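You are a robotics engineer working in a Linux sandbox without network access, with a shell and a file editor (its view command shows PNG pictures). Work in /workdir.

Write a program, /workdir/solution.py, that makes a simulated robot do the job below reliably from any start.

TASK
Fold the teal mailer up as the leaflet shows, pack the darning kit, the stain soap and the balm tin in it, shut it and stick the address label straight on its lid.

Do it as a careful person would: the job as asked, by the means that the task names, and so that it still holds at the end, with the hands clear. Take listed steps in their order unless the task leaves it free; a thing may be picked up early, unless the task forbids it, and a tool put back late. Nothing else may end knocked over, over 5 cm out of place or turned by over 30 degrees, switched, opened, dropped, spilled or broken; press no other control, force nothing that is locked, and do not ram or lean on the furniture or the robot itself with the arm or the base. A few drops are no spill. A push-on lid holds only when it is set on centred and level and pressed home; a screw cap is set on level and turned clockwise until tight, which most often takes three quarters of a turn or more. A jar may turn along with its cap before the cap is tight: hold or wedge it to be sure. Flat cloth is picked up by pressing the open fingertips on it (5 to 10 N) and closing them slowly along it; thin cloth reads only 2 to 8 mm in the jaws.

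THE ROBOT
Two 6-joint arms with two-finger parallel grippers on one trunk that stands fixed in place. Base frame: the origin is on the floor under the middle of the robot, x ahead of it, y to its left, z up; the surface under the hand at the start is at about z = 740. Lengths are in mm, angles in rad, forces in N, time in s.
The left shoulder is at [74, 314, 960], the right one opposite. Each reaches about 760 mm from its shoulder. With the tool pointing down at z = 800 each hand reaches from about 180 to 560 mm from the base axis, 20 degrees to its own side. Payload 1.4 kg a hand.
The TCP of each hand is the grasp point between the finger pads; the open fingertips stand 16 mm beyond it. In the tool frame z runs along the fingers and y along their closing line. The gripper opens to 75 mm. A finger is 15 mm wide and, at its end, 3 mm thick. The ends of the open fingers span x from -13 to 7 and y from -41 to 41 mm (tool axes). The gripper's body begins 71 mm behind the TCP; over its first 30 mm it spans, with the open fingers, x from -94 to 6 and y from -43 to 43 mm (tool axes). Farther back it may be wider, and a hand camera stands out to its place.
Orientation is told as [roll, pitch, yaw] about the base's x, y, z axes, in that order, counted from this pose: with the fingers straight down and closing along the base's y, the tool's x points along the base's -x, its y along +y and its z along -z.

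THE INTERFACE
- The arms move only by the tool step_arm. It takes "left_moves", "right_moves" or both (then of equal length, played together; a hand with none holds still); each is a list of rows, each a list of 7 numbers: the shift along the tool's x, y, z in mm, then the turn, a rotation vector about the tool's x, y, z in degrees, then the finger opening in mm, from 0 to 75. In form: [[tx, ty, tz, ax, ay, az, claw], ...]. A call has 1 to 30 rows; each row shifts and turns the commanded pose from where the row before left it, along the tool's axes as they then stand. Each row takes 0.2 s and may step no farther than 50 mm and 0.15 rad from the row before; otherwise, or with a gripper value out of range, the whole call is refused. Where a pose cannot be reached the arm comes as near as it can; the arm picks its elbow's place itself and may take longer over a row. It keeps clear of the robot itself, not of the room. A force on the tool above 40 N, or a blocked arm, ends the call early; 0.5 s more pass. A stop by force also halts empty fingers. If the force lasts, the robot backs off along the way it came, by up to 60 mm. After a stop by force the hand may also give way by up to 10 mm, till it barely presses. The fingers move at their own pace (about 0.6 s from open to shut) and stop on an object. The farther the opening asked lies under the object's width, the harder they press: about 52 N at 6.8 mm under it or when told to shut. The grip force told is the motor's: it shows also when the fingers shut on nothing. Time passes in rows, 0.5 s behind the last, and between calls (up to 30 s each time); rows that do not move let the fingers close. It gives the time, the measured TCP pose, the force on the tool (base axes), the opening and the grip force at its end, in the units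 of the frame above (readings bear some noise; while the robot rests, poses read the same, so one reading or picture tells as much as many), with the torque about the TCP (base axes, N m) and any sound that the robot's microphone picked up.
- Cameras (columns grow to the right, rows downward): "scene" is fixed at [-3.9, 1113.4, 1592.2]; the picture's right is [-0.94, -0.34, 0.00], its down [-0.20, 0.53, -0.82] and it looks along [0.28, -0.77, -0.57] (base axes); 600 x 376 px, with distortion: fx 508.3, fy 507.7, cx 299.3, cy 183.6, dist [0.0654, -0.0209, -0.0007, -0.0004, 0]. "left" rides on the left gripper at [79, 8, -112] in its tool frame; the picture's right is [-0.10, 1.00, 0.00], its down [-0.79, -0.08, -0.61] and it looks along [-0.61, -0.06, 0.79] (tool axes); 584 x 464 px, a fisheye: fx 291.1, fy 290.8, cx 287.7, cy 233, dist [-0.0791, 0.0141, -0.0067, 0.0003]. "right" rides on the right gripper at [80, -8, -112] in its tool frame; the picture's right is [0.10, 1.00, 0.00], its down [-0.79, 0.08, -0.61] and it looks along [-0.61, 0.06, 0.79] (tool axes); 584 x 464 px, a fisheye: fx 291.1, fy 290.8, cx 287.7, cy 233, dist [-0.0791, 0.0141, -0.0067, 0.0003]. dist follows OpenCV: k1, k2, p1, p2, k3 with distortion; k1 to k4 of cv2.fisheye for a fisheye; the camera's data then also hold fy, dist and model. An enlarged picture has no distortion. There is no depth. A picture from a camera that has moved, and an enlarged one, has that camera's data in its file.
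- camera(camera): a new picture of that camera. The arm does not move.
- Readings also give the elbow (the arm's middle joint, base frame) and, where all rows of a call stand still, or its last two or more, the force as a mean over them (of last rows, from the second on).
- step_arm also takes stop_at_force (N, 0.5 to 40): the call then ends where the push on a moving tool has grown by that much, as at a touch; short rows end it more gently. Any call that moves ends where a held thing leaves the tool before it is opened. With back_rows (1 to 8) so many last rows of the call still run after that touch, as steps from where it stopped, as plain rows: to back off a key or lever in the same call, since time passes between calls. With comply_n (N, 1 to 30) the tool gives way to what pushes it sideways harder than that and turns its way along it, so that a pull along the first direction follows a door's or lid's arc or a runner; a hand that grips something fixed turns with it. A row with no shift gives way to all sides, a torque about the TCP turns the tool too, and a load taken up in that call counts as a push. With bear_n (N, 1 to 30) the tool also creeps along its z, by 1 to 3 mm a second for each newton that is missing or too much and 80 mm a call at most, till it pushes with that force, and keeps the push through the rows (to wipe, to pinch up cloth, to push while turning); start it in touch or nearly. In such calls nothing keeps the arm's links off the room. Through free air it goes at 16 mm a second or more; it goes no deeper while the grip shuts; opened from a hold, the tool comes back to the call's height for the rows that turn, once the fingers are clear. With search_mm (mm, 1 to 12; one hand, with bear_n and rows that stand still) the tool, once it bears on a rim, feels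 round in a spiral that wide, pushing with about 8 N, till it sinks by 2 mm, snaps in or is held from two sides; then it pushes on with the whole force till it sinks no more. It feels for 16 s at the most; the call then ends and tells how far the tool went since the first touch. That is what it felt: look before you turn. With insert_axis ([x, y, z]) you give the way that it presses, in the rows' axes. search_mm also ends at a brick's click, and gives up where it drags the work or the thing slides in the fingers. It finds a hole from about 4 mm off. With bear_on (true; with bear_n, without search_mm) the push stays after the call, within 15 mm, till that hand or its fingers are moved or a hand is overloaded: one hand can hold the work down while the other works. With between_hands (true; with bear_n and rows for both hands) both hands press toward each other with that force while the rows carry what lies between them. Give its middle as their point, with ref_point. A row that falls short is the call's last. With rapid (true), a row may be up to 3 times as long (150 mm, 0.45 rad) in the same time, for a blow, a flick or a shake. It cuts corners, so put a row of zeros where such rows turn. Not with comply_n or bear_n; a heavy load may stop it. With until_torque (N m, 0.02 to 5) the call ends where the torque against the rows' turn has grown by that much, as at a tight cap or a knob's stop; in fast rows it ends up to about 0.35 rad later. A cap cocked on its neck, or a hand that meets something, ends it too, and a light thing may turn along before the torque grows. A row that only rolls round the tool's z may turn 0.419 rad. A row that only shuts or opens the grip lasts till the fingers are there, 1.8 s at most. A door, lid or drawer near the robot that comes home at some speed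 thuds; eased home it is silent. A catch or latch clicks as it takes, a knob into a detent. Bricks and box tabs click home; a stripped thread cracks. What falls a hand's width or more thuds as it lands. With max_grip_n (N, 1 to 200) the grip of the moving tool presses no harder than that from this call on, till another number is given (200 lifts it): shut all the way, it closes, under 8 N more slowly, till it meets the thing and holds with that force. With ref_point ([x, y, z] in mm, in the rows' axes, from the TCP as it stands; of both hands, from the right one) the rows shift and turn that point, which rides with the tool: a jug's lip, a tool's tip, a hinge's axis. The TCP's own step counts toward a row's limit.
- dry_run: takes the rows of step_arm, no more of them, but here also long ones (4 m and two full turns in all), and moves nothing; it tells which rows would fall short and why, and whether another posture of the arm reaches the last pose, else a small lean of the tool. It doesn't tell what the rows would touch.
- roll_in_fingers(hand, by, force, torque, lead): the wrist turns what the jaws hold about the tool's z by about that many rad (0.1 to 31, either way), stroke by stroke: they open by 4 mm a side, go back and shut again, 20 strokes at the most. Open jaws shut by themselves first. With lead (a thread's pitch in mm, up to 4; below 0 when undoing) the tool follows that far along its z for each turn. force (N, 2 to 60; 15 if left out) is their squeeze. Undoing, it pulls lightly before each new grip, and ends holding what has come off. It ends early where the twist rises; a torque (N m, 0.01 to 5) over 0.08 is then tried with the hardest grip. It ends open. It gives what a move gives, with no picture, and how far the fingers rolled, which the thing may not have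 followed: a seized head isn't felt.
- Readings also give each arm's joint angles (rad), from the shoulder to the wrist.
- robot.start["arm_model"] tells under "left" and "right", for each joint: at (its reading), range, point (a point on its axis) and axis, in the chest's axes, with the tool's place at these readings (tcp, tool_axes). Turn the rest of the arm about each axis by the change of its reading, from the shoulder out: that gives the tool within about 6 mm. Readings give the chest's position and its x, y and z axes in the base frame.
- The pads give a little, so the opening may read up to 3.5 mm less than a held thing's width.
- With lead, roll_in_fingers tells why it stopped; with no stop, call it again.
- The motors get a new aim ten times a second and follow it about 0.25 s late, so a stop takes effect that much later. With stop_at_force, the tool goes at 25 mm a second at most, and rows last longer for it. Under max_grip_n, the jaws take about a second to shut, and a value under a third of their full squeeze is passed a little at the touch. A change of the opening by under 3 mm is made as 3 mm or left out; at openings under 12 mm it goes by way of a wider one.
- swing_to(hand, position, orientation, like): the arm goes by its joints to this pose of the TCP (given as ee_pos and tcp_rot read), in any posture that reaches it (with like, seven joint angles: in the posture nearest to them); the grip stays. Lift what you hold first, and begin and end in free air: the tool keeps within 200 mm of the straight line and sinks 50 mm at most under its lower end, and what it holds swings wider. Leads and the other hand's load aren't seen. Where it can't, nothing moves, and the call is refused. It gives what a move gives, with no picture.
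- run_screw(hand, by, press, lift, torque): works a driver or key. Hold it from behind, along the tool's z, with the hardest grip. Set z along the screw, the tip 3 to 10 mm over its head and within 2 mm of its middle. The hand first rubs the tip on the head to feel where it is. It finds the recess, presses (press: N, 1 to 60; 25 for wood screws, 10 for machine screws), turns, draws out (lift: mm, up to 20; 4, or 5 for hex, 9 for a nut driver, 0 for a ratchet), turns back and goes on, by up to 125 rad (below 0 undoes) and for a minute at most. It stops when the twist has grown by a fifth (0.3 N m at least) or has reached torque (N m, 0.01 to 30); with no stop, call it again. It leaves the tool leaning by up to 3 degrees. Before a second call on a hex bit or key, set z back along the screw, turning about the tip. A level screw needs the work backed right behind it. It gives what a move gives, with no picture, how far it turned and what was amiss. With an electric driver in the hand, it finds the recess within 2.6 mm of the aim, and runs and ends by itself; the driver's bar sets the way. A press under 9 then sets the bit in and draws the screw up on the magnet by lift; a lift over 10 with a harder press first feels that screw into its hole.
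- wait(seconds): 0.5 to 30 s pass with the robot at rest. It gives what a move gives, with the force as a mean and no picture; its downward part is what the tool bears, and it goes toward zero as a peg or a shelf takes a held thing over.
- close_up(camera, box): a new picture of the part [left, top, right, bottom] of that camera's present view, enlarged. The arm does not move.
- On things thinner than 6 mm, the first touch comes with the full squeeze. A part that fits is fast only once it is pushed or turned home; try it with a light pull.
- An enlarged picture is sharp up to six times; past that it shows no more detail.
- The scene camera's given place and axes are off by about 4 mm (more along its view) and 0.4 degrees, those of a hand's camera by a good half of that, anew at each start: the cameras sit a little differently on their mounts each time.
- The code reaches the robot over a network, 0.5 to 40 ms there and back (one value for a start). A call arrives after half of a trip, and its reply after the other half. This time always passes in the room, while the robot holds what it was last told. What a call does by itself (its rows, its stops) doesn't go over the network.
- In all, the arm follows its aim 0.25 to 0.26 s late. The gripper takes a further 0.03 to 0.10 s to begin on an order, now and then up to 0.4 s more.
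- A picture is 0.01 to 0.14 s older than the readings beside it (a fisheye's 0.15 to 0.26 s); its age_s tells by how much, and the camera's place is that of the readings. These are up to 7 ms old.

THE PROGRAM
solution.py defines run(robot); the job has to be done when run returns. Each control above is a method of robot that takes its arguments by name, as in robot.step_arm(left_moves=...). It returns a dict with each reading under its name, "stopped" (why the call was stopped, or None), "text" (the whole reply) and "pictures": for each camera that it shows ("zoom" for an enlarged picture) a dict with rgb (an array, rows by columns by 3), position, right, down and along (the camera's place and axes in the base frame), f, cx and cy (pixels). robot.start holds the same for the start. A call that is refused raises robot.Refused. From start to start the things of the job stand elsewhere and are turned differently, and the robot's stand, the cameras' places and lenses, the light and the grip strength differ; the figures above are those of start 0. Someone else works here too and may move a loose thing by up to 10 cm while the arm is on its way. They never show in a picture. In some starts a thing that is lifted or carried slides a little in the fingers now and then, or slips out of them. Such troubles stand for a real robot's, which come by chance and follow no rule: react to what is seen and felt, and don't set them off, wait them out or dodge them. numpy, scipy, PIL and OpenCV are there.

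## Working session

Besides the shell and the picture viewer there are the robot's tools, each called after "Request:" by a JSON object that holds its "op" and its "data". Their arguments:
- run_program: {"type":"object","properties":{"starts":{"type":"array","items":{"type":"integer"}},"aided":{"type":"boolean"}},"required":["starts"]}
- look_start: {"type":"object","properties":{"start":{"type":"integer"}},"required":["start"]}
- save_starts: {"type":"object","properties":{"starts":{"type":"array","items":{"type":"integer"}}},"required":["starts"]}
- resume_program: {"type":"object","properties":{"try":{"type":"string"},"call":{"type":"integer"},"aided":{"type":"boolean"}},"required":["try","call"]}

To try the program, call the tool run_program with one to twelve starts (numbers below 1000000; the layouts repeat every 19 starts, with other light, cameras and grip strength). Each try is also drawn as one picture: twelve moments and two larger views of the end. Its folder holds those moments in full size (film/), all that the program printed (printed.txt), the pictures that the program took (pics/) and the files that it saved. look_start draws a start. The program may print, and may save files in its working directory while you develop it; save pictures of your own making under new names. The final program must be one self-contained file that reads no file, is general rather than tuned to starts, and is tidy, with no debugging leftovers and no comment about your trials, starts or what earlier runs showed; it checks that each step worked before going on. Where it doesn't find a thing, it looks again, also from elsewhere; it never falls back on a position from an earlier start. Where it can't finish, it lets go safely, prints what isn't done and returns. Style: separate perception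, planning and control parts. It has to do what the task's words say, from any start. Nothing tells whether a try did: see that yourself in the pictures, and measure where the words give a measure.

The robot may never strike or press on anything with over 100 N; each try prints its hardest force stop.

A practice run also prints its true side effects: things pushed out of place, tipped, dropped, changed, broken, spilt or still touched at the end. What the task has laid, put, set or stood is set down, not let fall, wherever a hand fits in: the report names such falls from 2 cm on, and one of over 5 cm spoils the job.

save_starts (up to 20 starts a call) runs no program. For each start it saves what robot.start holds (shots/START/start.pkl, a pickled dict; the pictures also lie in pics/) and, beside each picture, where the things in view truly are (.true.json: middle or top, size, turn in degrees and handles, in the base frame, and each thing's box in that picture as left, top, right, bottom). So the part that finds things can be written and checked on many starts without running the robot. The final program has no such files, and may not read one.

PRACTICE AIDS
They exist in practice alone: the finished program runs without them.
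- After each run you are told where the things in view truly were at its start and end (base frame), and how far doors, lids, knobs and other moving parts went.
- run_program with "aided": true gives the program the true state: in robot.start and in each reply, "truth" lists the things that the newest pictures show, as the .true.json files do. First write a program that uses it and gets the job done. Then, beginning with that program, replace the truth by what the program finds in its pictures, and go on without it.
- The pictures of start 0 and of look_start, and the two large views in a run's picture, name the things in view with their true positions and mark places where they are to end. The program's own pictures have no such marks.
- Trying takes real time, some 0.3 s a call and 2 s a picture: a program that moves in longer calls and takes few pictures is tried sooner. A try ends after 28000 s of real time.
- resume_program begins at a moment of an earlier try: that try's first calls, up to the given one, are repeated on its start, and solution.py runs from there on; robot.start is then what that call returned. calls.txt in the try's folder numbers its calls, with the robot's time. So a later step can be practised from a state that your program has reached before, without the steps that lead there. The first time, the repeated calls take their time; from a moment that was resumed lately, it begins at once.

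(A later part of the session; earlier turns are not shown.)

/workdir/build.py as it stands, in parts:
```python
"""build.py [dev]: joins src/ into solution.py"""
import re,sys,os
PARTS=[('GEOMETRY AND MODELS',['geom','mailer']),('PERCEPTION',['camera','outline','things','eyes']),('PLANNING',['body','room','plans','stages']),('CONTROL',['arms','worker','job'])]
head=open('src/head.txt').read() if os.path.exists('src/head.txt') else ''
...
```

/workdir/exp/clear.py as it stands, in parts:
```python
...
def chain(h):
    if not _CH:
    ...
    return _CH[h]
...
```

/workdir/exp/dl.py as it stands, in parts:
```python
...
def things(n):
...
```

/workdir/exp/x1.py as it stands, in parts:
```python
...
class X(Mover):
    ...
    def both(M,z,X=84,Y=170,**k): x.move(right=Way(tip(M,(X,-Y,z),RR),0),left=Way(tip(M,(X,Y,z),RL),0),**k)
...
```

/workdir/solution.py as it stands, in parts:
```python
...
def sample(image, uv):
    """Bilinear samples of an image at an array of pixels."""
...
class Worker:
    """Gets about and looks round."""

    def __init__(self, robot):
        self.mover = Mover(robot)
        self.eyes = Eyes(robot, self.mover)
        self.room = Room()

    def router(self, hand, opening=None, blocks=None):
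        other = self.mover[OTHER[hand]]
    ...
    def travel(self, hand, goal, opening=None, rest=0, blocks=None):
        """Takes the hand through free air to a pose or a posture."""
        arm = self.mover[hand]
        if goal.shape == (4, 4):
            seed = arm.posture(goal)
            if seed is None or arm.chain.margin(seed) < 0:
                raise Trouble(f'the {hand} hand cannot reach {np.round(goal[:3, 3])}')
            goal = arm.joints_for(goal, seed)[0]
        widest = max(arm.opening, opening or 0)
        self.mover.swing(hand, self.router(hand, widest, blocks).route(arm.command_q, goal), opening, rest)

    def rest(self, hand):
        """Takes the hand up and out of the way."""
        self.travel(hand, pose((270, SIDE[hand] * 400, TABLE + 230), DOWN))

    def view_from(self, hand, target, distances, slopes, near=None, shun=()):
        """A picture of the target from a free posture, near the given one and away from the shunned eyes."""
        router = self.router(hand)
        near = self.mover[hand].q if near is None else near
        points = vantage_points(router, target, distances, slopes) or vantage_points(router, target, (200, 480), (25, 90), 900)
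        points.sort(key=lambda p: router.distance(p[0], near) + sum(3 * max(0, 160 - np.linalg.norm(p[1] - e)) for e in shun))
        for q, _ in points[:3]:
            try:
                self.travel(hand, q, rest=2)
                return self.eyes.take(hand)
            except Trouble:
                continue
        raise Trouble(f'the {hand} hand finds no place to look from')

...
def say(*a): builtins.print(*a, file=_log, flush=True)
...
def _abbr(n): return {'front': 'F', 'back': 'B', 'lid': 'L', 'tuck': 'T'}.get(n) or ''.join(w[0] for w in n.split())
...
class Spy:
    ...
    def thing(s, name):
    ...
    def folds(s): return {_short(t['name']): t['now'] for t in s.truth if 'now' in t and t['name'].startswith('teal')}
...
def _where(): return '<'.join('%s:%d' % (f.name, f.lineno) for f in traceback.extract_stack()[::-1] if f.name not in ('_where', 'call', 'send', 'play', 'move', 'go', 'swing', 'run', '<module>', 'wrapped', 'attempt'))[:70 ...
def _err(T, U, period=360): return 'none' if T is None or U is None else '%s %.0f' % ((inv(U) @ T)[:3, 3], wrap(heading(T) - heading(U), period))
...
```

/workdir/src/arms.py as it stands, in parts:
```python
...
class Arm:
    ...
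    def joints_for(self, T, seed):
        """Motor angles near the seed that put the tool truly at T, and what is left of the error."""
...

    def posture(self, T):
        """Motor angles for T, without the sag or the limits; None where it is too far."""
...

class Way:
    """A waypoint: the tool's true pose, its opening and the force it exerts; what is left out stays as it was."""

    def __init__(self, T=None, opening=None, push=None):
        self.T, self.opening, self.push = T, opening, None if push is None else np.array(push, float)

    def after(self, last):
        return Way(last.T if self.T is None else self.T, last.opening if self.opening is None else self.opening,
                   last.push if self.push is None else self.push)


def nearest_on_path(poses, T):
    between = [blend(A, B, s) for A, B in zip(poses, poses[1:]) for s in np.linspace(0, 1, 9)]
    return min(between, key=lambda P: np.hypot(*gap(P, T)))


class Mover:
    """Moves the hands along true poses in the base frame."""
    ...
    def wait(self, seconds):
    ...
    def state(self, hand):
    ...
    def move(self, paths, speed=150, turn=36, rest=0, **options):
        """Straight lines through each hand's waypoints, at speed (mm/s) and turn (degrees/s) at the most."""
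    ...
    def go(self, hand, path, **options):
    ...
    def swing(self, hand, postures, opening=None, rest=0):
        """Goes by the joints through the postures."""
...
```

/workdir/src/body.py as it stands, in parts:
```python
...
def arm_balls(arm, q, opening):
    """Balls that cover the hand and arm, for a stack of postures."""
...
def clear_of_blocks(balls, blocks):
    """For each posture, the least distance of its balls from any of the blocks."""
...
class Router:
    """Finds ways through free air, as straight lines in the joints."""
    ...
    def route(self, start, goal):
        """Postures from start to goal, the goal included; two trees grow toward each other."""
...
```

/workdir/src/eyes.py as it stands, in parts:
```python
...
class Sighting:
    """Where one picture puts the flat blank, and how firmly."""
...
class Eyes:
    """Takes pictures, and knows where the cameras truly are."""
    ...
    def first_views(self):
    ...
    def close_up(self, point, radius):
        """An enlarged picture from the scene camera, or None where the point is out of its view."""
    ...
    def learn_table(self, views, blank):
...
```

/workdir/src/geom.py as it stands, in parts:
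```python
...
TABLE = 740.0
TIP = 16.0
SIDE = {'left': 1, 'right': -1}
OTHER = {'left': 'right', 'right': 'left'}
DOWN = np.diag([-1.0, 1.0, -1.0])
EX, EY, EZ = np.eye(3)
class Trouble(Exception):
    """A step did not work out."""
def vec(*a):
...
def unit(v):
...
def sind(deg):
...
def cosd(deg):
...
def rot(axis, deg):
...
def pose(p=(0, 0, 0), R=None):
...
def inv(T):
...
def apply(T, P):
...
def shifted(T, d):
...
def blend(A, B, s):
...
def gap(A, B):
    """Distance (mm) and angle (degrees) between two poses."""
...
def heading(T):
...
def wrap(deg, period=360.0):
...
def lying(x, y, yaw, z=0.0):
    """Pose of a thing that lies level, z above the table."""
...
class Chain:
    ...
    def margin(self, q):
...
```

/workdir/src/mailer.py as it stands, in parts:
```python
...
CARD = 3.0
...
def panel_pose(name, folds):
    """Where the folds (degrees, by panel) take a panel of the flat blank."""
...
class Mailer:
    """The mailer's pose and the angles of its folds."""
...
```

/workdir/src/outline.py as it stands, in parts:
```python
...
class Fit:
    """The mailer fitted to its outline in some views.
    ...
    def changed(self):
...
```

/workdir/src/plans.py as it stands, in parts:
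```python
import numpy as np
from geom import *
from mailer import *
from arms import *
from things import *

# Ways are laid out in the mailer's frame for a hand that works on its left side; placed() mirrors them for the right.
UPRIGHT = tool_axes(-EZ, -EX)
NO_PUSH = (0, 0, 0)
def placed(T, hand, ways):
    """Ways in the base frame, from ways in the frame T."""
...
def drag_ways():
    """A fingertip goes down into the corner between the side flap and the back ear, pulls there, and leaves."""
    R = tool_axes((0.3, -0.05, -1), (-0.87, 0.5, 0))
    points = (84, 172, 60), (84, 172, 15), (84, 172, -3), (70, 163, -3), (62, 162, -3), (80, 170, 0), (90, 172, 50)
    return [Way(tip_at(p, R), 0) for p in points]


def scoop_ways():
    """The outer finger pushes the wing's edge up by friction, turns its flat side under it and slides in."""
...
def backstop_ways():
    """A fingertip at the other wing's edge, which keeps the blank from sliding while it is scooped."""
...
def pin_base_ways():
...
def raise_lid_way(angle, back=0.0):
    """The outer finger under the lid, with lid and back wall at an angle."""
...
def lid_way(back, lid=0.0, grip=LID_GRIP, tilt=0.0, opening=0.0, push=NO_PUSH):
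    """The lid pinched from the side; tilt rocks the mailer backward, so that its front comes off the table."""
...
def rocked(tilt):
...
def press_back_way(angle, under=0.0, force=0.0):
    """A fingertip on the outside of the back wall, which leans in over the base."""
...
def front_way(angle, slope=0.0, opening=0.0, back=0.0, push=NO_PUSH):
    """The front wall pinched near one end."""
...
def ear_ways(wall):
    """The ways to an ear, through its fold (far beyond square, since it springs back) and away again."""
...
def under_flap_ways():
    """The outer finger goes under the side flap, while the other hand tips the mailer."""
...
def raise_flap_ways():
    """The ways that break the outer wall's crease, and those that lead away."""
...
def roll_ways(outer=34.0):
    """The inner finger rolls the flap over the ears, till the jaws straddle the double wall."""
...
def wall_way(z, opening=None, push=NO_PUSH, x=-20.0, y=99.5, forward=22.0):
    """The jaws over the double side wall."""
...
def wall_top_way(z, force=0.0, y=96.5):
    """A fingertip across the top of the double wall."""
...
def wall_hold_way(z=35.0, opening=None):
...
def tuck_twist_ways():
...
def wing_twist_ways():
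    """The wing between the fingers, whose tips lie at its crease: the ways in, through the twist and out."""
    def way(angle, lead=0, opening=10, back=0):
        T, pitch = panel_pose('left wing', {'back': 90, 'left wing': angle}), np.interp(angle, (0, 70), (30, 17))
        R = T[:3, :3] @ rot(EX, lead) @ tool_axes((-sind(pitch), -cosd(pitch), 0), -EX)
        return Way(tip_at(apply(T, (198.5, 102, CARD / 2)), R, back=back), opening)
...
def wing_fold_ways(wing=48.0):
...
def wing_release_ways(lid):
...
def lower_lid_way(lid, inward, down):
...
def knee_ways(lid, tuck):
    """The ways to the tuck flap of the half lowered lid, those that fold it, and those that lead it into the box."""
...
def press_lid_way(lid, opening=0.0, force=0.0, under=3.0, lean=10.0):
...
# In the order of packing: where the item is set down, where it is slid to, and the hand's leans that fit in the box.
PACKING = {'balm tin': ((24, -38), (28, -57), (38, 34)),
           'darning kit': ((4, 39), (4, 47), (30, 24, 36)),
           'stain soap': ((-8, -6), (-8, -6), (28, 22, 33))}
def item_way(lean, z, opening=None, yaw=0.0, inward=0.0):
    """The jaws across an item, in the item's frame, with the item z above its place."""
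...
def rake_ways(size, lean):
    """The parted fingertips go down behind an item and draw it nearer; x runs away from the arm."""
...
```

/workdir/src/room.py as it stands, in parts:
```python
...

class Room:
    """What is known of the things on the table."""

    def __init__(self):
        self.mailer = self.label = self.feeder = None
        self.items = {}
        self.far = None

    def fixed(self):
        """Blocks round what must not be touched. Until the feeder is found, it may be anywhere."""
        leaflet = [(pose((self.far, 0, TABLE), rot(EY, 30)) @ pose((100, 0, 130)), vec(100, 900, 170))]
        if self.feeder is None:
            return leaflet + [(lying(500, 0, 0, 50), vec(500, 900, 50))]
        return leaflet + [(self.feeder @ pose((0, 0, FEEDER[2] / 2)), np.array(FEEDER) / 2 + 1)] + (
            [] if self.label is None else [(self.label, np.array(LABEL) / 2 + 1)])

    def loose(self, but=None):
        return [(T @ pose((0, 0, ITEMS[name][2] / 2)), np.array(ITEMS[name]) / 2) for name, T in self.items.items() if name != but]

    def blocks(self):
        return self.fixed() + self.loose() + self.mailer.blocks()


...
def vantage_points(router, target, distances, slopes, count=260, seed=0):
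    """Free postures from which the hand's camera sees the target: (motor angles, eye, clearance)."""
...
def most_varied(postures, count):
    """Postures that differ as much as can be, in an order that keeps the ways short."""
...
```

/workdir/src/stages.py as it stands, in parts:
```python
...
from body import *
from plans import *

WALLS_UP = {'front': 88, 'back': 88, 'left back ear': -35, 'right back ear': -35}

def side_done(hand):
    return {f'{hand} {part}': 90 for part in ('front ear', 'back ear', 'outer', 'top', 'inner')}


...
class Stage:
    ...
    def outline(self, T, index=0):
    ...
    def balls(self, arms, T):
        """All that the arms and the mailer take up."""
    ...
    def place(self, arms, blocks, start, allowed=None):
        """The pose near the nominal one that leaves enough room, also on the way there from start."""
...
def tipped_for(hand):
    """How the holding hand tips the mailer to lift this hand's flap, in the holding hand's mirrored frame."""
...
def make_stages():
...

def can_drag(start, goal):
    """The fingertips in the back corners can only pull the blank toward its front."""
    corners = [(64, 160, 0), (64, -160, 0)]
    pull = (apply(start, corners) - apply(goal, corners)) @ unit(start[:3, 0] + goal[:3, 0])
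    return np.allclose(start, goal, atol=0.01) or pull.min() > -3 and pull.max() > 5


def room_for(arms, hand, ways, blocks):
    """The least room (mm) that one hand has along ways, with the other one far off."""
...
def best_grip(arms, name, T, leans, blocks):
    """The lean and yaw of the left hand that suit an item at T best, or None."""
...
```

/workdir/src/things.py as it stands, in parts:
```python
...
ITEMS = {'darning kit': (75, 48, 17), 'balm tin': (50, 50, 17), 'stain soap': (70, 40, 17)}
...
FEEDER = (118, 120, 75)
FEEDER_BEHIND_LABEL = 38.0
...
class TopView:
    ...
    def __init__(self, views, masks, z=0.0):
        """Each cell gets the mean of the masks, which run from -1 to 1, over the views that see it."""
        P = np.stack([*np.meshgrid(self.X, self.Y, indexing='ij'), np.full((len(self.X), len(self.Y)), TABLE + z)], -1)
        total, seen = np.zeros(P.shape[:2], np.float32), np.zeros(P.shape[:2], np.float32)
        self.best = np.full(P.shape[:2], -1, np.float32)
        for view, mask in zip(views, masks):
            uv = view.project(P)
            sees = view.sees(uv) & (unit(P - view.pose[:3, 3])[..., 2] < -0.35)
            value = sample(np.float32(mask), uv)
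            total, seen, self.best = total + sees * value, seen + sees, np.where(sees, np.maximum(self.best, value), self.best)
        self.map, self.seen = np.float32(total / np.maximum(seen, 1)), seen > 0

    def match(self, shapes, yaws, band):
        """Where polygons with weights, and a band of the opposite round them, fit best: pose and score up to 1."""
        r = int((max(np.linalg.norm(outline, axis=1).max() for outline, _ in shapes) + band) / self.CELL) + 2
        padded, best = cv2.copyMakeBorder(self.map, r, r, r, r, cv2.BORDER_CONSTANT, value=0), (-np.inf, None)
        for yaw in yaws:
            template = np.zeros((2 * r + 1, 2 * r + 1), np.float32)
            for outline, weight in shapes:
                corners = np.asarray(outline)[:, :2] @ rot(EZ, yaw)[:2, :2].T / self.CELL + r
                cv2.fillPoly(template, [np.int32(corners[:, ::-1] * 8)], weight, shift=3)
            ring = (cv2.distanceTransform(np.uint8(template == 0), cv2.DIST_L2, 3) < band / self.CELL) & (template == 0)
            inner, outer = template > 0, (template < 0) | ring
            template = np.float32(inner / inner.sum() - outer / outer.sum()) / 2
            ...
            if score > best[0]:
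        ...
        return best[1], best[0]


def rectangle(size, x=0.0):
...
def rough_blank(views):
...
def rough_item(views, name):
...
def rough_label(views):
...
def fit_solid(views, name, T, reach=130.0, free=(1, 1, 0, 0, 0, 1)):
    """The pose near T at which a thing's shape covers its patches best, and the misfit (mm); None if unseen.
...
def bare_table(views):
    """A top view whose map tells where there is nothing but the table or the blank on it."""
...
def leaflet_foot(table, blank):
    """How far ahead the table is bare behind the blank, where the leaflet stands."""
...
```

```bash
cd /workdir && cat > src/worker.py <<'E'
import numpy as np
from geom import *
from mailer import *
from arms import *
from body import *
from outline import *
from things import *
from eyes import *
from room import *
from plans import *
from stages import *

LYING = (8, 8, 1, 0.2, 0.2, 4)
SHOVED = (50, 50, 1, 0.2, 0.2, 15)
TIPPED = (10, 10, 6, 3, 6, 4)


class Worker:
    """Gets about and looks round."""

    def __init__(self, robot):
        self.mover = Mover(robot)
        self.eyes = Eyes(robot, self.mover)
        self.room = Room()
        self.places = {}

    def router(self, hand, opening=None, margin=0.0):
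        other = self.mover[OTHER[hand]]
        opening = self.mover[hand].opening if opening is None else opening
        return Router(self.mover[hand], opening, arm_balls(other, other.q, other.width),
                      [(T, half + margin) for T, half in self.room.blocks()])

    def travel(self, hand, goal, opening=None, rest=0, margin=0.0):
        """Takes the hand through free air to a pose or a posture; margin makes room for what it holds."""
        arm = self.mover[hand]
        if goal.shape == (4, 4):
            seed = arm.posture(goal)
            if seed is None or arm.chain.margin(seed) < 0:
                raise Trouble(f'the {hand} hand cannot reach {np.round(goal[:3, 3])}')
            goal = arm.joints_for(goal, seed)[0]
        widest = max(arm.opening, opening or 0)
        self.mover.swing(hand, self.router(hand, widest, margin).route(arm.command_q, goal), opening, rest)

    def rest(self, hand):
        """Takes the hand up and out of the way."""
        self.travel(hand, pose((270, SIDE[hand] * 400, TABLE + 230), DOWN))

    def at(self, hand, ways):
        return placed(self.room.mailer.T, hand, ways)

    def follow(self, hand, ways, **options):
        """Straight through ways that are given in the mailer's frame."""
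        self.mover.go(hand, self.at(hand, ways), **options)

    def reach(self, hand, ways, **options):
        """Through free air to the first of the ways in the mailer's frame, then straight through the others."""
        self.travel(hand, self.at(hand, ways[0]).T, ways[0].opening)
        self.follow(hand, ways[1:] or ways, **options)

    def back_off(self, hand, opening, distance):
        """Stops pushing, opens the jaws and draws the hand back along its fingers."""
        self.mover.go(hand, [Way(push=NO_PUSH), Way(opening=opening), self.mover[hand].aim @ pose((0, 0, -distance))])

    def pinch(self, hand, least, most):
        """Shuts the jaws; tells whether they hold something of the expected thickness."""
        self.mover.go(hand, Way(opening=0), rest=3)
        return least < self.mover[hand].width < most

    def expect(self, folds=None, T=None):
        self.room.mailer = self.room.mailer.changed(T, folds)

    def fold(self, name):
        return self.room.mailer.folds[name]

    def view_from(self, hand, target, distances, slopes, near=None, shun=()):
        """A picture of the target from a free posture, near the given one and away from the shunned eyes."""
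        router = self.router(hand)
        near = self.mover[hand].q if near is None else near
        points = vantage_points(router, target, distances, slopes) or vantage_points(router, target, (200, 480), (25, 90), 900)
        points.sort(key=lambda p: router.distance(p[0], near) + sum(3 * max(0, 160 - np.linalg.norm(p[1] - e)) for e in shun))
        for q, _ in points[:3]:
            try:
                self.travel(hand, q, rest=2)
                return self.eyes.take(hand)
            except Trouble:
                continue
        raise Trouble(f'the {hand} hand finds no place to look from')

    def accept(self, fit, spread):
        T = fit.mailer.T
        self.room.mailer = fit.mailer if spread is TIPPED else fit.mailer.changed(pose(T[:3, 3], rot(EZ, heading(T))))
        return fit

    def inspect(self, hand, loose=None, near=None, spread=LYING, target=(0, 0, 50)):
        """Finds the mailer anew, with the loose folds, from near a way that the hand is about to take."""
        guess, views, loose = self.room.mailer, [], loose or {}
        if spread is not TIPPED:
            guess = guess.changed(lying(*guess.T[:2, 3], heading(guess.T)))
        near = None if near is None else self.mover[hand].posture(self.at(hand, near).T)
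        for attempt in range(4):
            far = 70 * (attempt > 1)
            views.append(self.view_from(hand, apply(guess.T, target), (260 + far, 340 + far), (35, 80), near,
                                        [view.pose[:3, 3] for view in views]))
            fit = fit_mailer(views, guess, spread, loose)
            if fit.support < 0.7 and spread is not TIPPED:
                fit = max(fit, fit_mailer(views, guess, SHOVED, loose), key=lambda f: f.support)
            if fit.support > 0.8 - 0.06 * attempt and fit.doubt[[0, 1, 5]].max() < 1 + 0.2 * attempt:
                return self.accept(fit, spread)
        raise Trouble('the mailer does not look as it should')

    def approach(self, starts, loose=None):
        """Takes the hands to where their ways start, and makes sure from there that the free mailer has not moved."""
        first = next(iter(starts))
        for attempt in range(4):
            for hand in reversed(starts):
                self.travel(hand, self.at(hand, starts[hand]).T, starts[hand].opening, rest=2 * (hand == first))
            fit = Fit([self.eyes.take(first)], self.room.mailer, (3, 3, 1, 0.2, 0.2, 1.5), loose or {}, reach=12.0)
            if fit.support > 0.6 - 0.1 * attempt:
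                return self.accept(fit, LYING)
            self.inspect(first, loose, starts[first])
        raise Trouble('the mailer does not stay where it is')
E
cat > src/survey.py <<'E'
import numpy as np
from worker import *


class Surveyor(Worker):
    """Finds the things on the table, and how the hands and cameras truly stand."""

    def find_blank(self):
        views = self.eyes.first_views()
        for attempt in range(3):
            T = rough_blank(views)
            if T is not None:
                return T
            for hand, s in SIDE.items():
                lifted = shifted(self.mover[hand].aim, (0, 0, 20))
                self.mover.go(hand, [lifted, pose((300, s * (330 - 140 * attempt), lifted[2, 3]), DOWN)], rest=2)
            views = [self.eyes.take(name) for name in ('scene', *SIDE)]
        raise Trouble('the flat mailer is not to be seen')

    def sight_blank(self, view, sightings):
        spread = (25, 25, 15, 3, 3, 4) if view.name in SIDE else (20, 20, 8, 1, 1, 3)
        fit = fit_mailer([view], self.room.mailer, spread, {})
        if fit.support > 0.8 and fit.hits.sum() > 90:
            sightings.append(Sighting(view, fit))

    def calibrate(self):
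        """Looks at the flat blank from many sides; gives the views that agree with each other."""
        room, eyes = self.room, self.eyes
        for attempt in range(3):
            sightings = []
            for hand in SIDE:
                self.rest(OTHER[hand])
                self.mover.go(hand, Way(opening=0))
                middle = apply(room.mailer.T, (60, 0, 0))
                points = vantage_points(self.router(hand), middle, (270, 420), (35, 90), 900, attempt)
                for q in most_varied([q for q, _ in points], 10):
                    self.travel(hand, q, rest=2)
                    self.sight_blank(eyes.take(hand), sightings)
            self.rest('right')
            view = eyes.close_up(apply(room.mailer.T, (90, 0, 0)), 330)
            if view is not None:
                self.sight_blank(view, sightings)
            blank, misfits = eyes.calibrate(sightings, room.mailer.T)
            room.mailer = Mailer(blank)
            good = [s.view for s, m in zip(sightings, misfits) if m < 2.5]
            if all(sum(v.name == hand for v in good) >= 7 for hand in SIDE):
                return good
        raise Trouble('the cameras cannot be matched with the arms')

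    def search(self, hand, name, views=()):
        """Finds an item or the label: in the given views, or else in new ones from all over that side of the table."""
        for spot in [None] * bool(views) + [(430, 350), (300, 480), (580, 400), (420, 560), (400, 100), (400, -150)]:
            if spot is not None:
                views = [self.view_from(hand, vec(spot[0], SIDE[hand] * spot[1], TABLE), (330, 420), (55, 90))]
            T = rough_label(views) if name == 'label' else rough_item(views, name)
            if T is not None:
                T, misfit = fit_solid(views, name, T, 40)
                if misfit < 4:
                    return T
        raise Trouble(f'the {name} is not to be seen')

    def survey(self):
        room = self.room
        room.mailer = Mailer(self.find_blank())
        room.far = apply(room.mailer.T, (316, 0, 0))[0] + 30
        views = self.calibrate()
        self.eyes.learn_table(views, room.mailer.T)
        room.table = bare_table(views)
        room.near, room.far = room.mailer.T[0, 3] - 120, leaflet_foot(room.table, room.mailer.T)
        room.label = self.search('right', 'label', views)
        room.feeder = room.label @ pose((FEEDER_BEHIND_LABEL, 0, -FEEDER[2]))
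        for name in ITEMS:
            room.items[name] = self.search('left', name, views)
E
cat > src/folding.py <<'E'
import numpy as np
from worker import *

HOLD = (0, 0, -14)


class Folder(Worker):
    """Folds the flat blank up into an open box. Each crease is taken far beyond square, since it springs back."""

    def drag_blank(self):
        arms = self.mover.arms
        for attempt in range(4):
            self.inspect('left', near=scoop_ways()[0], target=(80, 40, 0))
            here, goal = self.room.mailer.T, self.places['scoop']
            if attempt or not can_drag(here, goal):
                goal = place_for_scoop(arms, self.room.fixed(), here)
            good = STAGES['scoop'].room(arms, here, self.room.fixed()) > 4
            if np.allclose(here, goal, atol=0.01) or good and (attempt or np.hypot(*gap(here, goal)) < 20):
                return
            ways = drag_ways()
            self.approach({hand: ways[0] for hand in SIDE})
            self.mover.move({h: self.at(h, ways[1]) for h in SIDE}, rest=1)
            self.mover.move({h: self.at(h, ways[2:4]) for h in SIDE}, speed=40)
            self.mover.move({h: placed(goal, h, ways[4]) for h in SIDE}, speed=60, turn=15, rest=2)
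            self.mover.move({h: placed(goal, h, ways[5:]) for h in SIDE})
            self.expect(T=goal)
        raise Trouble('the blank cannot be drawn into reach')

    def scoop(self):
        """Gets a finger of the left hand under the lid's wing."""
        scoop, stop = scoop_ways(), backstop_ways()
        self.approach({'left': scoop[0], 'right': stop[0]})
        self.mover.move({'left': self.at('left', scoop[1]), 'right': self.at('right', stop[1])}, rest=1)
        self.mover.move({'left': self.at('left', scoop[2:4]), 'right': self.at('right', stop[2:4])}, speed=50, rest=2)
        for way in scoop[4:]:
            self.follow('left', way, speed=50)
        self.follow('right', stop[4:])

    def grip_lid(self):
        """Raises the lid with the back wall, and pinches it with the left hand."""
        loose = {'back': 10, 'lid': 4, 'left wing': 6}
        for attempt in range(5):
            start = max(self.fold('back') - 8, 10)
            if start > 10:
                self.reach('left', [raise_lid_way(start, 70), raise_lid_way(start)])
            else:
                self.scoop()
            pin = pin_base_ways()
            self.inspect('right', loose, pin[0], target=(60, 0, 0))
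            self.reach('right', pin, speed=70, rest=1)
            self.follow('left', [raise_lid_way(a) for a in (10, 20, 35, 50, 65, 80) if a >= start] + [lid_way(78, 7, opening=30)])
            self.follow('left', lid_way(82, 8), rest=3)
            held = 1.2 < self.mover['left'].width < 4.5
            if not held:
                self.back_off('left', 50, 90)
            self.follow('right', [Way(push=NO_PUSH), pin[0]])
            self.expect({'back': 80 if held else 20, 'lid': 7 * held, 'left wing': 0})
            self.rest('right')
            if held:
                return
            self.inspect('left', loose | {'back': 25}, scoop_ways()[0], target=(80, 40, 0))
        raise Trouble('the lid cannot be raised')

    def crease_back_wall(self):
        """The left hand lays the lid over the base, and the right one presses the back wall down."""
        goal, right = self.places['back'], self.mover['right']
        over = [lid_way(112, 8), lid_way(126, 9), lid_way(141, 9), Way(push=(0, 0, -3))]
        self.mover.go('left', placed(goal, 'left', over), speed=60, turn=20, rest=2)
        self.expect({'back': 138, 'lid': 8}, goal)
        self.inspect('right', {'back': 4, 'lid': 5}, press_back_way(138, 50))
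        mailer = self.room.mailer
        grip = inv(mailer.T @ panel_pose('lid', mailer.folds)) @ self.mover['left'].pose
        self.reach('right', [press_back_way(138, 50), press_back_way(138, 6)], rest=1)
        for angle, force in ((141, 8), (146, 16), (150, 22), (154, 24), (156, 27), (157, 30)):
            self.mover.move({'right': self.at('right', press_back_way(angle, force=force)),
                             'left': self.at('left', lid_way(angle, min(4, 155 - angle), grip, push=(0, 0, -2)))},
                            speed=50, rest=3)
            if force >= 24:
                self.mover.wait(12)
                if apply(right.pose, (0, 0, TIP))[2] < mailer.T[2, 3] + 18:
                    break
        self.follow('right', [press_back_way(146), press_back_way(138, 10), press_back_way(138, 50)])
        self.rest('right')
        self.follow('left', lid_way(125, 5, grip), speed=80, turn=25)
        self.mover.go('left', placed(self.places['front'], 'left', lid_way(102, 2)), speed=80, turn=25)
        self.expect({'back': 100, 'lid': 0, 'left back ear': -44, 'right back ear': -44}, self.places['front'])

    def raise_front_wall(self):
        """The left hand rocks the mailer by its lid, so that the right one can pinch the front wall and bend it up."""
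        goal = self.places['front']
        self.mover.go('left', placed(goal, 'left', [lid_way(92), lid_way(80, tilt=10), lid_way(74, tilt=26)]),
                      speed=80, turn=20, rest=2)
        self.expect({'back': 82, 'lid': -8}, goal @ rocked(22))
        for attempt in range(3):
            self.inspect('right', {'back': 10, 'lid': 10, 'left back ear': 12, 'right back ear': 12},
                         front_way(0, 28, 75, 90), TIPPED, (-30, 0, 20))
            tilt = np.degrees(np.arcsin(-self.room.mailer.T[2, 0]))
            self.reach('right', [front_way(0, 50 - tilt, 75, back) for back in (80, 0)], rest=1)
            if self.pinch('right', 1.2, 8):
                break
            self.back_off('right', 75, 80)
        else:
            raise Trouble('the front wall cannot be gripped')
        level = self.room.mailer.T @ inv(rocked(tilt))
        level, steps = lying(*level[:2, 3], heading(level)), ((16, 40), (7, 65), (0, 88))
        self.mover.move({'right': [placed(level @ rocked(t), 'right', front_way(a)) for t, a in steps] + [Way(push=(0, 0, -8))],
                         'left': placed(goal, 'left', [lid_way(88 - t / 2, tilt=t) for t, _ in steps] + [Way()])},
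                        turn=25, rest=2)
        if self.mover['right'].width < 1.2:
            raise Trouble('the front wall has slipped')
        self.back_off('left', 50, 100)
        self.expect({'front': 88, 'back': 88, 'lid': 0}, level)
        self.rest('left')
        self.carry('right', front_way(90), 'left')

    def carry(self, hand, grip, stage, force=14.0):
        """Slides the mailer to its place for a stage, and holds it down there."""
        goal = self.places[stage]
        self.mover.go(hand, [Way(push=(0, 0, -2)), placed(goal, hand, Way(grip.T)), Way(push=(0, 0, -force))],
                      speed=60, turn=20, rest=2)
        self.expect(T=goal)

    def loose_walls(self, hand, spread):
        return {'front': 3, 'back': 5, 'lid': 5} | {f'{hand} {part}': s for part, s in spread.items()}

    def fold_ears(self, hand):
        self.inspect(hand, self.loose_walls(hand, {'back ear': 12}), ear_ways('front')[0][0], target=(0, SIDE[hand] * 50, 40))
        for wall in ('front', 'back'):
            name, (approach, fold, away) = f'{hand} {wall} ear', ear_ways(wall)
            for attempt in range(3):
                self.reach(hand, approach, rest=1)
                self.follow(hand, fold, speed=70, rest=2)
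                self.mover.wait(8)
                self.follow(hand, away, speed=100)
                self.expect({name: 82})
                self.inspect(hand, self.loose_walls(hand, {f'{wall} ear': 25}), away[-1], target=(0, SIDE[hand] * 50, 40))
                if self.fold(name) > 60:
                    break
            else:
                raise Trouble(f'the {name} does not stay folded')

    def raise_flap(self, hand):
        """The holding hand tips the mailer, so that this one gets under the side flap and breaks its crease."""
        holder, name = OTHER[hand], f'{hand} outer'
        under, (up, away) = under_flap_ways(), raise_flap_ways()
        for attempt in range(3):
            held = self.mover.state(holder)
            tipped = self.at(holder, Way(tipped_for(hand))).T @ inv(self.room.mailer.T) @ held.T
            self.reach(hand, under[:2])
            self.mover.go(holder, [Way(push=NO_PUSH), tipped], turn=15, rest=2)
            self.follow(hand, under[2], speed=80, rest=1)
            self.mover.go(holder, [held.T, held], turn=15, rest=1)
            self.follow(hand, up, speed=70, rest=2)
            self.follow(hand, away, speed=110)
            self.expect({name: 40})
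            self.inspect(hand, self.loose_walls(hand, {'outer': 20, 'top': 4, 'inner': 4}), roll_ways()[0],
                         target=(0, SIDE[hand] * 60, 40))
            if self.fold(name) > 22:
                return
        raise Trouble(f'the {hand} side wall cannot be raised')

    def roll_wall(self, hand):
        """Rolls the flap over the ears and squeezes it into a double wall."""
        arm = self.mover[hand]
        self.reach(hand, roll_ways(self.fold(f'{hand} outer') - 8), speed=70, rest=2)
        self.follow(hand, wall_way(32, 0, y=96.5), rest=3)
        for attempt in range(6):
            if arm.width < 10:
                break
            self.follow(hand, [Way(opening=min(arm.width + 7, 75)), wall_way(15, y=97.5)], rest=1)
            self.pinch(hand, 0, 10)
        if not 6 < arm.width < 10:
            raise Trouble(f'the {hand} wall does not close')
        self.mover.wait(4)
        self.expect(side_done(hand))

    def lock_wall(self, hand):
        """Slides the inner wall down under a light grip till its tabs click, and presses it home."""
        arm, T = self.mover[hand], self.room.mailer.T
        off = apply(inv(T) @ arm.pose, (0, 0, 10))[1] - SIDE[hand] * 99.5
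        T, clicks = T @ pose((0, off, 0)), self.mover.clicks
        for attempt in range(6):
            self.mover.go(hand, placed(T, hand, [Way(opening=20, push=NO_PUSH), wall_way(28)]), rest=1, max_grip_n=10)
            self.mover.go(hand, Way(opening=0), rest=9)
            if self.mover.clicks == clicks:
                self.mover.go(hand, placed(T, hand, wall_way(18, push=(0, 0, -15))), speed=30, rest=2)
            if self.mover.clicks > clicks:
                break
        self.mover.go(hand, [Way(arm.pose, push=NO_PUSH), Way(opening=30)], rest=1, max_grip_n=200)
        self.mover.go(hand, placed(T, hand, [wall_way(92), wall_top_way(90), wall_top_way(79)]), rest=1)
        for force in (3, 10, 18):
            self.mover.go(hand, placed(T, hand, wall_top_way(70, force)), speed=40, rest=2)
        self.mover.go(hand, placed(T, hand, [Way(push=NO_PUSH), wall_top_way(110)]))
        if self.mover.clicks == clicks:
            raise Trouble(f'the tabs of the {hand} wall do not click in')

    def hold_wall(self):
        """The left hand takes the box by its left wall."""
        for attempt in range(3):
            self.inspect('left', {'back': 3, 'lid': 5}, wall_hold_way(100))
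            self.approach({'left': wall_hold_way(100, 40)})
            self.follow('left', wall_hold_way(), rest=1)
            if self.pinch('left', 6, 11):
                return
            self.follow('left', [Way(opening=40), wall_hold_way(100)])
        raise Trouble('the left wall cannot be gripped')

    def change_hands(self):
        self.hold_wall()
        self.back_off('right', 40, 80)
        self.rest('right')
        self.carry('left', wall_hold_way(), 'right')
E
cat > src/packing.py <<'E'
import numpy as np
from survey import *

ANY_LEAN = (20, 0, 35, 48, -15)


class Packer(Surveyor):
    """Handles the three items, with the left hand."""

    def obstacles(self, name):
        flat = self.fold('back') < 20
        return self.room.fixed() + self.room.loose(name) + ([] if flat else self.room.mailer.blocks())

    def grip_for(self, name, leans):
        return best_grip(self.mover.arms, name, self.room.items[name], leans, self.obstacles(name))

    def look_at_item(self, name, view=None):
        """Updates an item's pose from the given view, else from above it, else by a search; gives how far off it was."""
        before = self.room.items[name]
        T, misfit = (None, np.inf) if view is None else fit_solid([view], name, before)
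        if misfit > 3:
            T, misfit = fit_solid([self.view_from('left', before[:3, 3], (260, 360), (50, 90))], name, before)
        T = T if misfit < 4 else self.search('left', name)
        turn = 0 if name == 'balm tin' else wrap(heading(T) - heading(before), 180)
        self.room.items[name] = pose(T[:3, 3], rot(EZ, heading(before) + turn))
        return np.hypot(*gap(before, self.room.items[name]))

    def holds(self, name):
        return -7 < self.mover['left'].width - ITEMS[name][1] < 5

    def take(self, name, leans):
        """Picks an item up; gives the hand's lean, or None where none of the leans will do."""
        wide = ITEMS[name][1] + 22
        for attempt in range(6):
            grip = self.grip_for(name, leans)
            if grip is None:
                return None
            lean, yaw = grip
            self.travel('left', self.room.items[name] @ item_way(lean, 65, yaw=yaw).T, wide, rest=2)
            above = self.mover['left'].aim
            if self.look_at_item(name, self.eyes.take('left')) > 12 or self.mover['left'].aim is not above:
                continue
            down = placed(self.room.items[name], 'left', [item_way(lean, z, yaw=yaw) for z in (30, 0)])
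            self.mover.go('left', down, speed=80, rest=1)
            self.mover.go('left', Way(opening=0), rest=6, max_grip_n=14)
            self.mover.go('left', [down[0], above], speed=80, rest=1)
            if self.holds(name):
                del self.room.items[name]
                return lean
            self.mover.go('left', [down[1], Way(opening=wide), above], speed=80, max_grip_n=200)
        raise Trouble(f'the {name} cannot be picked up')

    def put(self, name, lean, T, height, via=None):
        """Carries the held item to T and sets it down, leaving the jaws round it; tells whether it got there."""
        above = T @ item_way(lean, height).T
        self.travel('left', above if via is None else shifted(above, via), margin=20)
        self.mover.go('left', above, rest=2)
        if not self.holds(name):
            self.mover.go('left', Way(opening=40), max_grip_n=200)
            self.room.items[name] = self.search('left', name)
            return False
        self.mover.go('left', placed(T, 'left', [item_way(lean, 20), item_way(lean, -2)]), speed=60, rest=2)
        self.mover.go('left', Way(opening=ITEMS[name][1] + 7), rest=2, max_grip_n=200)
        self.room.items[name] = T
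        return True

    def rake(self, name):
        """Draws an item that lies too far off nearer."""
        T, arms = self.room.items[name], self.mover.arms
        out = (T[:3, 3] - arms['left'].chain.point[0]) * (1, 1, 0)
        options = []
        for turn, size in ((0, ITEMS[name][0]), (90, ITEMS[name][1]), (180, ITEMS[name][0]), (270, ITEMS[name][1])):
            frame = T @ pose(R=rot(EZ, turn))
            if frame[:3, 0] @ unit(out) > 0.5:
                options += [placed(frame, 'left', rake_ways(size / 2, lean)) for lean in (36, 44, 52)]
        blocks = self.room.fixed()
        ways = max(options, key=lambda ways: min(room_for(arms, 'left', ways, blocks), 12))
        if np.linalg.norm(out) < 400 or room_for(arms, 'left', ways, blocks) < 0:
            raise Trouble(f'the {name} is out of reach')
        self.travel('left', ways[0].T, ways[0].opening)
        self.mover.go('left', ways[1:], speed=60)
        self.room.items[name] = shifted(T, ways[2].T[:3, 3] - ways[1].T[:3, 3])
        self.look_at_item(name)

    def park(self, name, busy):
        """Lays an item on a free spot, clear of the busy balls, from where it is easy to pack."""
        for attempt in range(5):
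            lean = self.take(name, ANY_LEAN)
            if lean is None:
                self.rake(name)
                continue
            spot = parking_spot(self.mover.arms, self.room, name, lean, busy)
            if self.put(name, lean, spot, 40):
                self.mover.go('left', placed(spot, 'left', [Way(opening=ITEMS[name][1] + 18), item_way(lean, 60)]))
                return
        raise Trouble(f'the {name} cannot be moved aside')

    def make_room(self):
        """Plans where the mailer lies for each stage, and moves the items that would be in the way or hard to pack."""
        self.places, busy = plan_places(self.mover.arms, self.room)
        for name in sorted(ITEMS, key=lambda name: self.grip_for(name, ANY_LEAN) is None):
            if self.room.distance(name, busy) < 12 or self.grip_for(name, PACKING[name][2]) is None:
                self.park(name, busy)

    def pack_item(self, name):
        spot, end, leans = PACKING[name]
        for attempt in range(5):
            lean = self.take(name, leans)
            if lean is None:
                self.park(name, STAGES['pack'].balls(self.mover.arms, self.room.mailer.T))
                continue
            self.inspect('left', {'lid': 4}, Way(pose((0, 120, 0)) @ item_way(lean, 90).T))
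            box = self.room.mailer.T
            if self.put(name, lean, box @ pose((*spot, CARD)), 85, box[:3, 1] * (170 - spot[1])):
                slide = end[1] - spot[1]
                inward = np.clip(slide * 0.55, -11, 11)
                ways = [Way(pose((*end, CARD)) @ item_way(lean, abs(inward) / 2, inward=inward).T)] * bool(slide)
                self.follow('left', ways + [Way(pose((*end, CARD)) @ item_way(lean, 30, inward=inward).T),
                                            Way(pose((*spot, CARD)) @ item_way(lean, 90).T)], speed=40)
                self.room.items[name] = box @ pose((*end, CARD))
                return
        raise Trouble(f'the {name} cannot be packed')

    def pack(self):
        self.rest('right')
        self.carry('left', wall_hold_way(), 'pack', 2)
        self.follow('left', [Way(push=NO_PUSH), Way(opening=40)])
        self.mover.go('left', shifted(self.mover['left'].aim, (0, 0, 70)))
        for name in PACKING:
            self.pack_item(name)
E
cat > src/closing.py <<'E'
import numpy as np
from folding import *


class Closer(Folder):
    """Folds the lid's flaps and shuts the box."""

    def against(self, holder, ways, share, axes=(1, 1, 0)):
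        """The holding hand's answer to the pushes of the working hand's ways."""
        return [Way(push=self.mover[holder].push - share * way.push * axes) for way in ways]

    def twist(self, hand, name, ways, rest_angle):
        """Breaks a flap's crease by turning the jaws about it, which leaves the lid nearly unloaded."""
        ways_in, twist, ways_out = ways
        for attempt in range(3):
            self.inspect(hand, {'lid': 6, name: 4 + 16 * (attempt > 0)}, ways_in[0], target=(30, 0, 100))
            if self.fold(name) > 30:
                return
            lid = self.fold('lid')
            leaning = self.room.mailer.T @ panel_pose('lid', {'back': 90, 'lid': lid}) @ inv(panel_pose('lid', {'back': 90}))
            self.travel(hand, placed(leaning, hand, ways_in[0]).T, ways_in[0].opening)
            self.mover.go(hand, placed(leaning, hand, ways_in[1:]), rest=1)
            self.follow(hand, twist, rest=2)
            self.mover.wait(1)
            self.follow(hand, ways_out)
            self.expect({name: rest_angle})
            self.inspect(hand, {'lid': 6, name: 20}, ways_out[-1], target=(30, 0, 100))
            if self.fold(name) > 30:
                return
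        raise Trouble(f'the {name} cannot be creased')

    def crease_tuck(self):
        self.hold_wall()
        self.carry('left', wall_hold_way(), 'tuck', 22)
        self.twist('right', 'tuck', tuck_twist_ways(), 45)
        self.rest('right')
        self.carry('left', wall_hold_way(), 'shut', 18)

    def fold_wing(self, hand):
        """Creases a wing and lays it on the lid, where the jaws then hold both."""
        holder, name = OTHER[hand], f'{hand} wing'
        self.twist(hand, name, wing_twist_ways(), 48)
        for attempt in range(3):
            near, fold = wing_fold_ways(min(self.fold(name), 65))
            self.reach(hand, near, rest=1)
            fold = self.at(hand, fold)
            self.mover.move({hand: fold, holder: self.against(holder, fold, 0.7)}, speed=60, rest=3)
            if 4 < self.mover[hand].width < 16:
                self.expect({name: 172, 'lid': 3})
                return
            self.follow(hand, wing_release_ways(3), speed=70)
            self.inspect(hand, {'lid': 6, name: 30}, near[0], target=(30, 0, 100))
        raise Trouble(f'the {name} cannot be folded')

    def fold_wings(self):
        self.fold_wing('right')
        self.mover.go('left', [Way(push=NO_PUSH), Way(opening=40), shifted(self.mover['left'].aim, (0, 0, 55))])
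        self.mover.go('right', Way(push=(0, 0, -4)))
        self.fold_wing('left')
        self.mover.wait(8)
        self.follow('left', wing_release_ways(3), speed=70)
        self.expect({'left wing': 100})

    def shut_lid(self):
        """The right hand lowers the lid halfway; the left one folds the tuck flap under, leads it in and presses."""
        self.rest('left')
        self.follow('right', [lower_lid_way(3, 0, 7)] + [lower_lid_way(a, 2, 7) for a in (15, 30, 46)], turn=20, rest=2)
        self.expect({'lid': 44})
        self.inspect('left', {'lid': 6, 'tuck': 8}, knee_ways(44, 42)[0][0], target=(0, 0, 100))
        lid = self.fold('lid')
        near, fold, lower = knee_ways(lid, min(self.fold('tuck'), 52))
        self.reach('left', near, rest=1)
        fold = self.at('left', fold)
        self.mover.move({'left': fold, 'right': self.against('right', fold, 0.8, 1)}, speed=50, rest=2)
        self.mover.move({'left': self.at('left', lower[0]), 'right': Way(push=(0, 0, -2))}, speed=50, rest=3)
        self.follow('right', wing_release_ways(lid), speed=70)
        self.follow('left', lower[1:], speed=40, rest=2)
        self.follow('left', [press_lid_way(70, 65, 3, lean=30), press_lid_way(70, 65, 0, 30, 30)], rest=2)
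        self.follow('left', [press_lid_way(70, 65, 0, 60), press_lid_way(70, 0, 0, 30), press_lid_way(70, 0, 2)])
        for angle, force in ((80, 4), (90, 8), (90, 16)):
            self.follow('left', press_lid_way(angle, 0, force), speed=50, rest=2)
        self.follow('left', [press_lid_way(90), press_lid_way(90, 0, 0, 70)])
        self.expect({'lid': 90, 'tuck': 90, 'left wing': 90, 'right wing': 90})
        self.rest('right')
        self.inspect('left', {'lid': 15})
        if self.fold('lid') < 85:
            raise Trouble('the lid does not stay shut')
E
cat > src/job.py <<'E'
from functools import partial
from packing import *
from closing import *


class Job(Packer, Closer):
    def steps(self):
        def side(hand):
            return [partial(step, hand) for step in (self.fold_ears, self.raise_flap, self.roll_wall, self.lock_wall)]
        return [self.survey, self.make_room, self.drag_blank, self.grip_lid, self.crease_back_wall, self.raise_front_wall,
                *side('left'), self.change_hands, *side('right'), self.pack, self.crease_tuck, self.fold_wings, self.shut_lid]


def run(robot):
    job = Job(robot)
    for step in job.steps():
        step()
E
python3 - <<'E'
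s=open('src/stages.py').read()
s=s.replace('''def can_drag(''','''STAGES = make_stages()


def can_drag(''')
s+='''

def place_for_scoop(arms, blocks, start):
    def allowed(goal):
        return np.allclose(start, goal, atol=0.01) or can_drag(start, goal) and STAGES['drag'].room(arms, goal, blocks) > 0
    return STAGES['scoop'].place(arms, blocks, start, allowed)


def plan_places(arms, room):
    """The mailer's pose for each stage, and balls round all that the work takes up."""
    T, places = room.mailer.T, {}
    busy = [STAGES['drag'].balls(arms, T)]
    for name, stage in STAGES.items():
        if name != 'drag':
            goal = place_for_scoop(arms, room.fixed(), T) if name == 'scoop' else stage.place(arms, room.fixed(), T)
            busy += [stage.balls(arms, goal)] + [stage.outline(blend(T, goal, s))[0] for s in (0, 0.25, 0.5, 0.75)]
            places[name] = T = goal
    return places, np.vstack(busy)


def parking_spot(arms, room, name, lean, busy):
    """A spot on the bare table for an item that is held with this lean."""
    foot, best = arms['left'].chain.point[0], (-np.inf, None)
    busy, blocks = busy[busy[:, 2] - busy[:, 3] < TABLE + 60][None], room.fixed() + room.loose(name)
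    for distance in range(280, 560, 30):
        for yaw in range(-12, 60, 5):
            T = lying(*(foot + distance * vec(cosd(yaw), sind(yaw), 0))[:2], yaw)
            footprint = apply(T, np.vstack([rectangle((size, size)) for size in (40, 100)]))
            if footprint[:, 0].min() < room.near or not room.table.shows(footprint):
                continue
            ways = placed(T, 'left', [item_way(a, 0, 75) for a in (lean, PACKING[name][2][0])])
            merit = min(clear_of_blocks(busy, [item_block(name, T)])[0] - 10, room_for(arms, 'left', ways, blocks),
                        clear_of_blocks(np.r_[T[:3, 3], 45][None, None], blocks)[0], 25)
            best = max(best, (merit - abs(distance - 420) / 40, T), key=lambda option: option[0])
    if best[1] is None:
        raise Trouble(f'there is no free spot for the {name}')
    return best[1]
'''
s=s.replace("from plans import *\n","from plans import *\nfrom room import *\n")
open('src/stages.py','w').write(s)
s=open('src/room.py').read()
s=s.replace('''class Room:''','''def item_block(name, T):
    return T @ pose((0, 0, ITEMS[name][2] / 2)), np.array(ITEMS[name]) / 2


class Room:''')
s=s.replace("self.far = None","self.table = self.near = self.far = None")
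s=s.replace('''        return [(T @ pose((0, 0, ITEMS[name][2] / 2)), np.array(ITEMS[name]) / 2) for name, T in self.items.items() if name != but]
''','''        return [item_block(name, T) for name, T in self.items.items() if name != but]

    def distance(self, name, balls):
        return clear_of_blocks(balls[None], [item_block(name, self.items[name])])[0]
''')
open('src/room.py','w').write(s)
s=open('src/things.py').read()
s=s.replace('''    def match(self''','''    def shows(self, points):
        cells = np.int32(np.round((points[:, :2] - (self.X[0], self.Y[0])) / self.CELL))
        return ((cells >= 0) & (cells < self.map.shape)).all() and (self.map[cells[:, 0], cells[:, 1]] > 0).all()

    def match(self''')
s=s.replace('''        self.best = np.full(P.shape[:2], -1, np.float32)\n''','').replace('''            value = sample(np.float32(mask), uv)
            total, seen, self.best = total + sees * value, seen + sees, np.where(sees, np.maximum(self.best, value), self.best)''','''            total, seen = total + sees * sample(np.float32(mask), uv), seen + sees''')
open('src/things.py','w').write(s)
s=open('build.py').read()
s=s.replace("('PLANNING',['body','room','plans','stages']),('CONTROL',['arms','worker','job'])","('PLANNING',['body','room','plans','stages']),('CONTROL',['arms','worker','survey','folding','packing','closing','labelling','job'])")
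open('build.py','w').write(s)
# Way belongs to planning
s=open('src/arms.py').read(); i=s.index('class Way:'); j=s.index('def nearest_on_path'); way=s[i:j]
open('src/arms.py','w').write((s[:i]+s[j:]).replace('from geom import *\n','from geom import *\nfrom plans import *\n'))
s=open('src/plans.py').read().replace('from arms import *\n','')
s=s.replace("# Ways are laid out","\n"+way+"# Ways are laid out")
open('src/plans.py','w').write(s)
s=open('src/packing.py').read().replace("from survey import *","from survey import *\nfrom folding import *").replace("class Packer(Surveyor)","class Packer(Surveyor, Folder)")
open('src/packing.py','w').write(s)
E
cat > hooks.py <<'E'
LAST = 99
_cal = Eyes.calibrate
def _calibrate(s, sightings, blank):
    T, size = _cal(s, sightings, blank); U = SPY.thing('teal mailer')
    say('calib', len(sightings), 'worst', np.sort(size)[-3:], 'gauge', _err(T, U))
    if U is not None: SPY.G = T @ inv(U)
    return T, size
Eyes.calibrate = _calibrate
def _dump(v): return dict(name=v.name, rgb=v.rgb, pose=v.pose, clear=v.clear > .5, f=v.f, centre=v.centre, dist=v.dist, fisheye=v.fisheye)
_acc = Worker.accept; NFIT = [0]
def _accept(s, fit, spread):
    U = SPY.thing('teal mailer'); f = SPY.folds(); NFIT[0] += 1
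    say('  fit%d c%d v%d sup %.2f n%d' % (NFIT[0], SPY.calls, len(fit.views), fit.support, fit.hits.sum()), 'err', _err(fit.mailer.T, U),
        ' '.join('%s%.0f~%.0f/%s' % (_abbr(k), fit.mailer.folds[k], d, '%.0f' % f[k] if k in f else '?') for k, d in zip(fit.loose, fit.doubt[6:])), _where()[8:44])
    return _acc(s, fit, spread)
Worker.accept = _accept
_fm = fit_mailer; NFM = [0]
def fit_mailer(views, guess, spread, loose):
    fit = _fm(views, guess, spread, loose)
    if SPY.job.room.feeder is not None:
        NFM[0] += 1; pickle.dump(dict(views=[_dump(v) for v in views], guess=(guess.T, guess.folds), spread=spread, loose=loose, fit=(fit.mailer.T, fit.mailer.folds), truth=(SPY.thing('teal mailer'), SPY.folds())), open('look%03d.pkl' % SPY.calls, 'wb'))
        if fit.support < .8 or fit.doubt[[0, 1, 5]].max() > 1: say('   weak c%d v%d sup %.2f' % (SPY.calls, len(views), fit.support), fit.doubt[[0, 1, 5]])
    return fit
_li = Packer.look_at_item
def _look_at_item(s, name, view=None):
    d = _li(s, name, view); say('  item', name, 'moved %.0f' % d, 'err', _err(s.room.items[name], SPY.thing(name), 180)); return d
Packer.look_at_item = _look_at_item
_pi = Worker.pinch
def _pinch(s, hand, a, b):
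    r = _pi(s, hand, a, b); say('  pinch', hand, s.mover[hand].width, r); return r
Worker.pinch = _pinch
def after(job, spy, i):
    r = job.room
    if i == 0: say('far %.0f' % (r.far - apply(r.mailer.T, (316, 0, 0))[0]), 'label', _err(r.label, spy.thing('address label')), *['| ' + _err(T, spy.thing(n), 180) for n, T in r.items.items()])
    if i == 1: say('  places', *['%s %.0f,%.0f,%.0f' % (k, *T[:2, 3], heading(T)) for k, T in job.places.items()])
def failed(job, spy):
    job.eyes.close_up(apply(job.room.mailer.T, (0, 0, 60)), 260)
    for h in SIDE: job.eyes.take(h)
E
python3 build.py dev && python3 -c "import solution" && python3 -m pyflakes solution.py 2>/dev/null | head
```

```text
2347 lines
```

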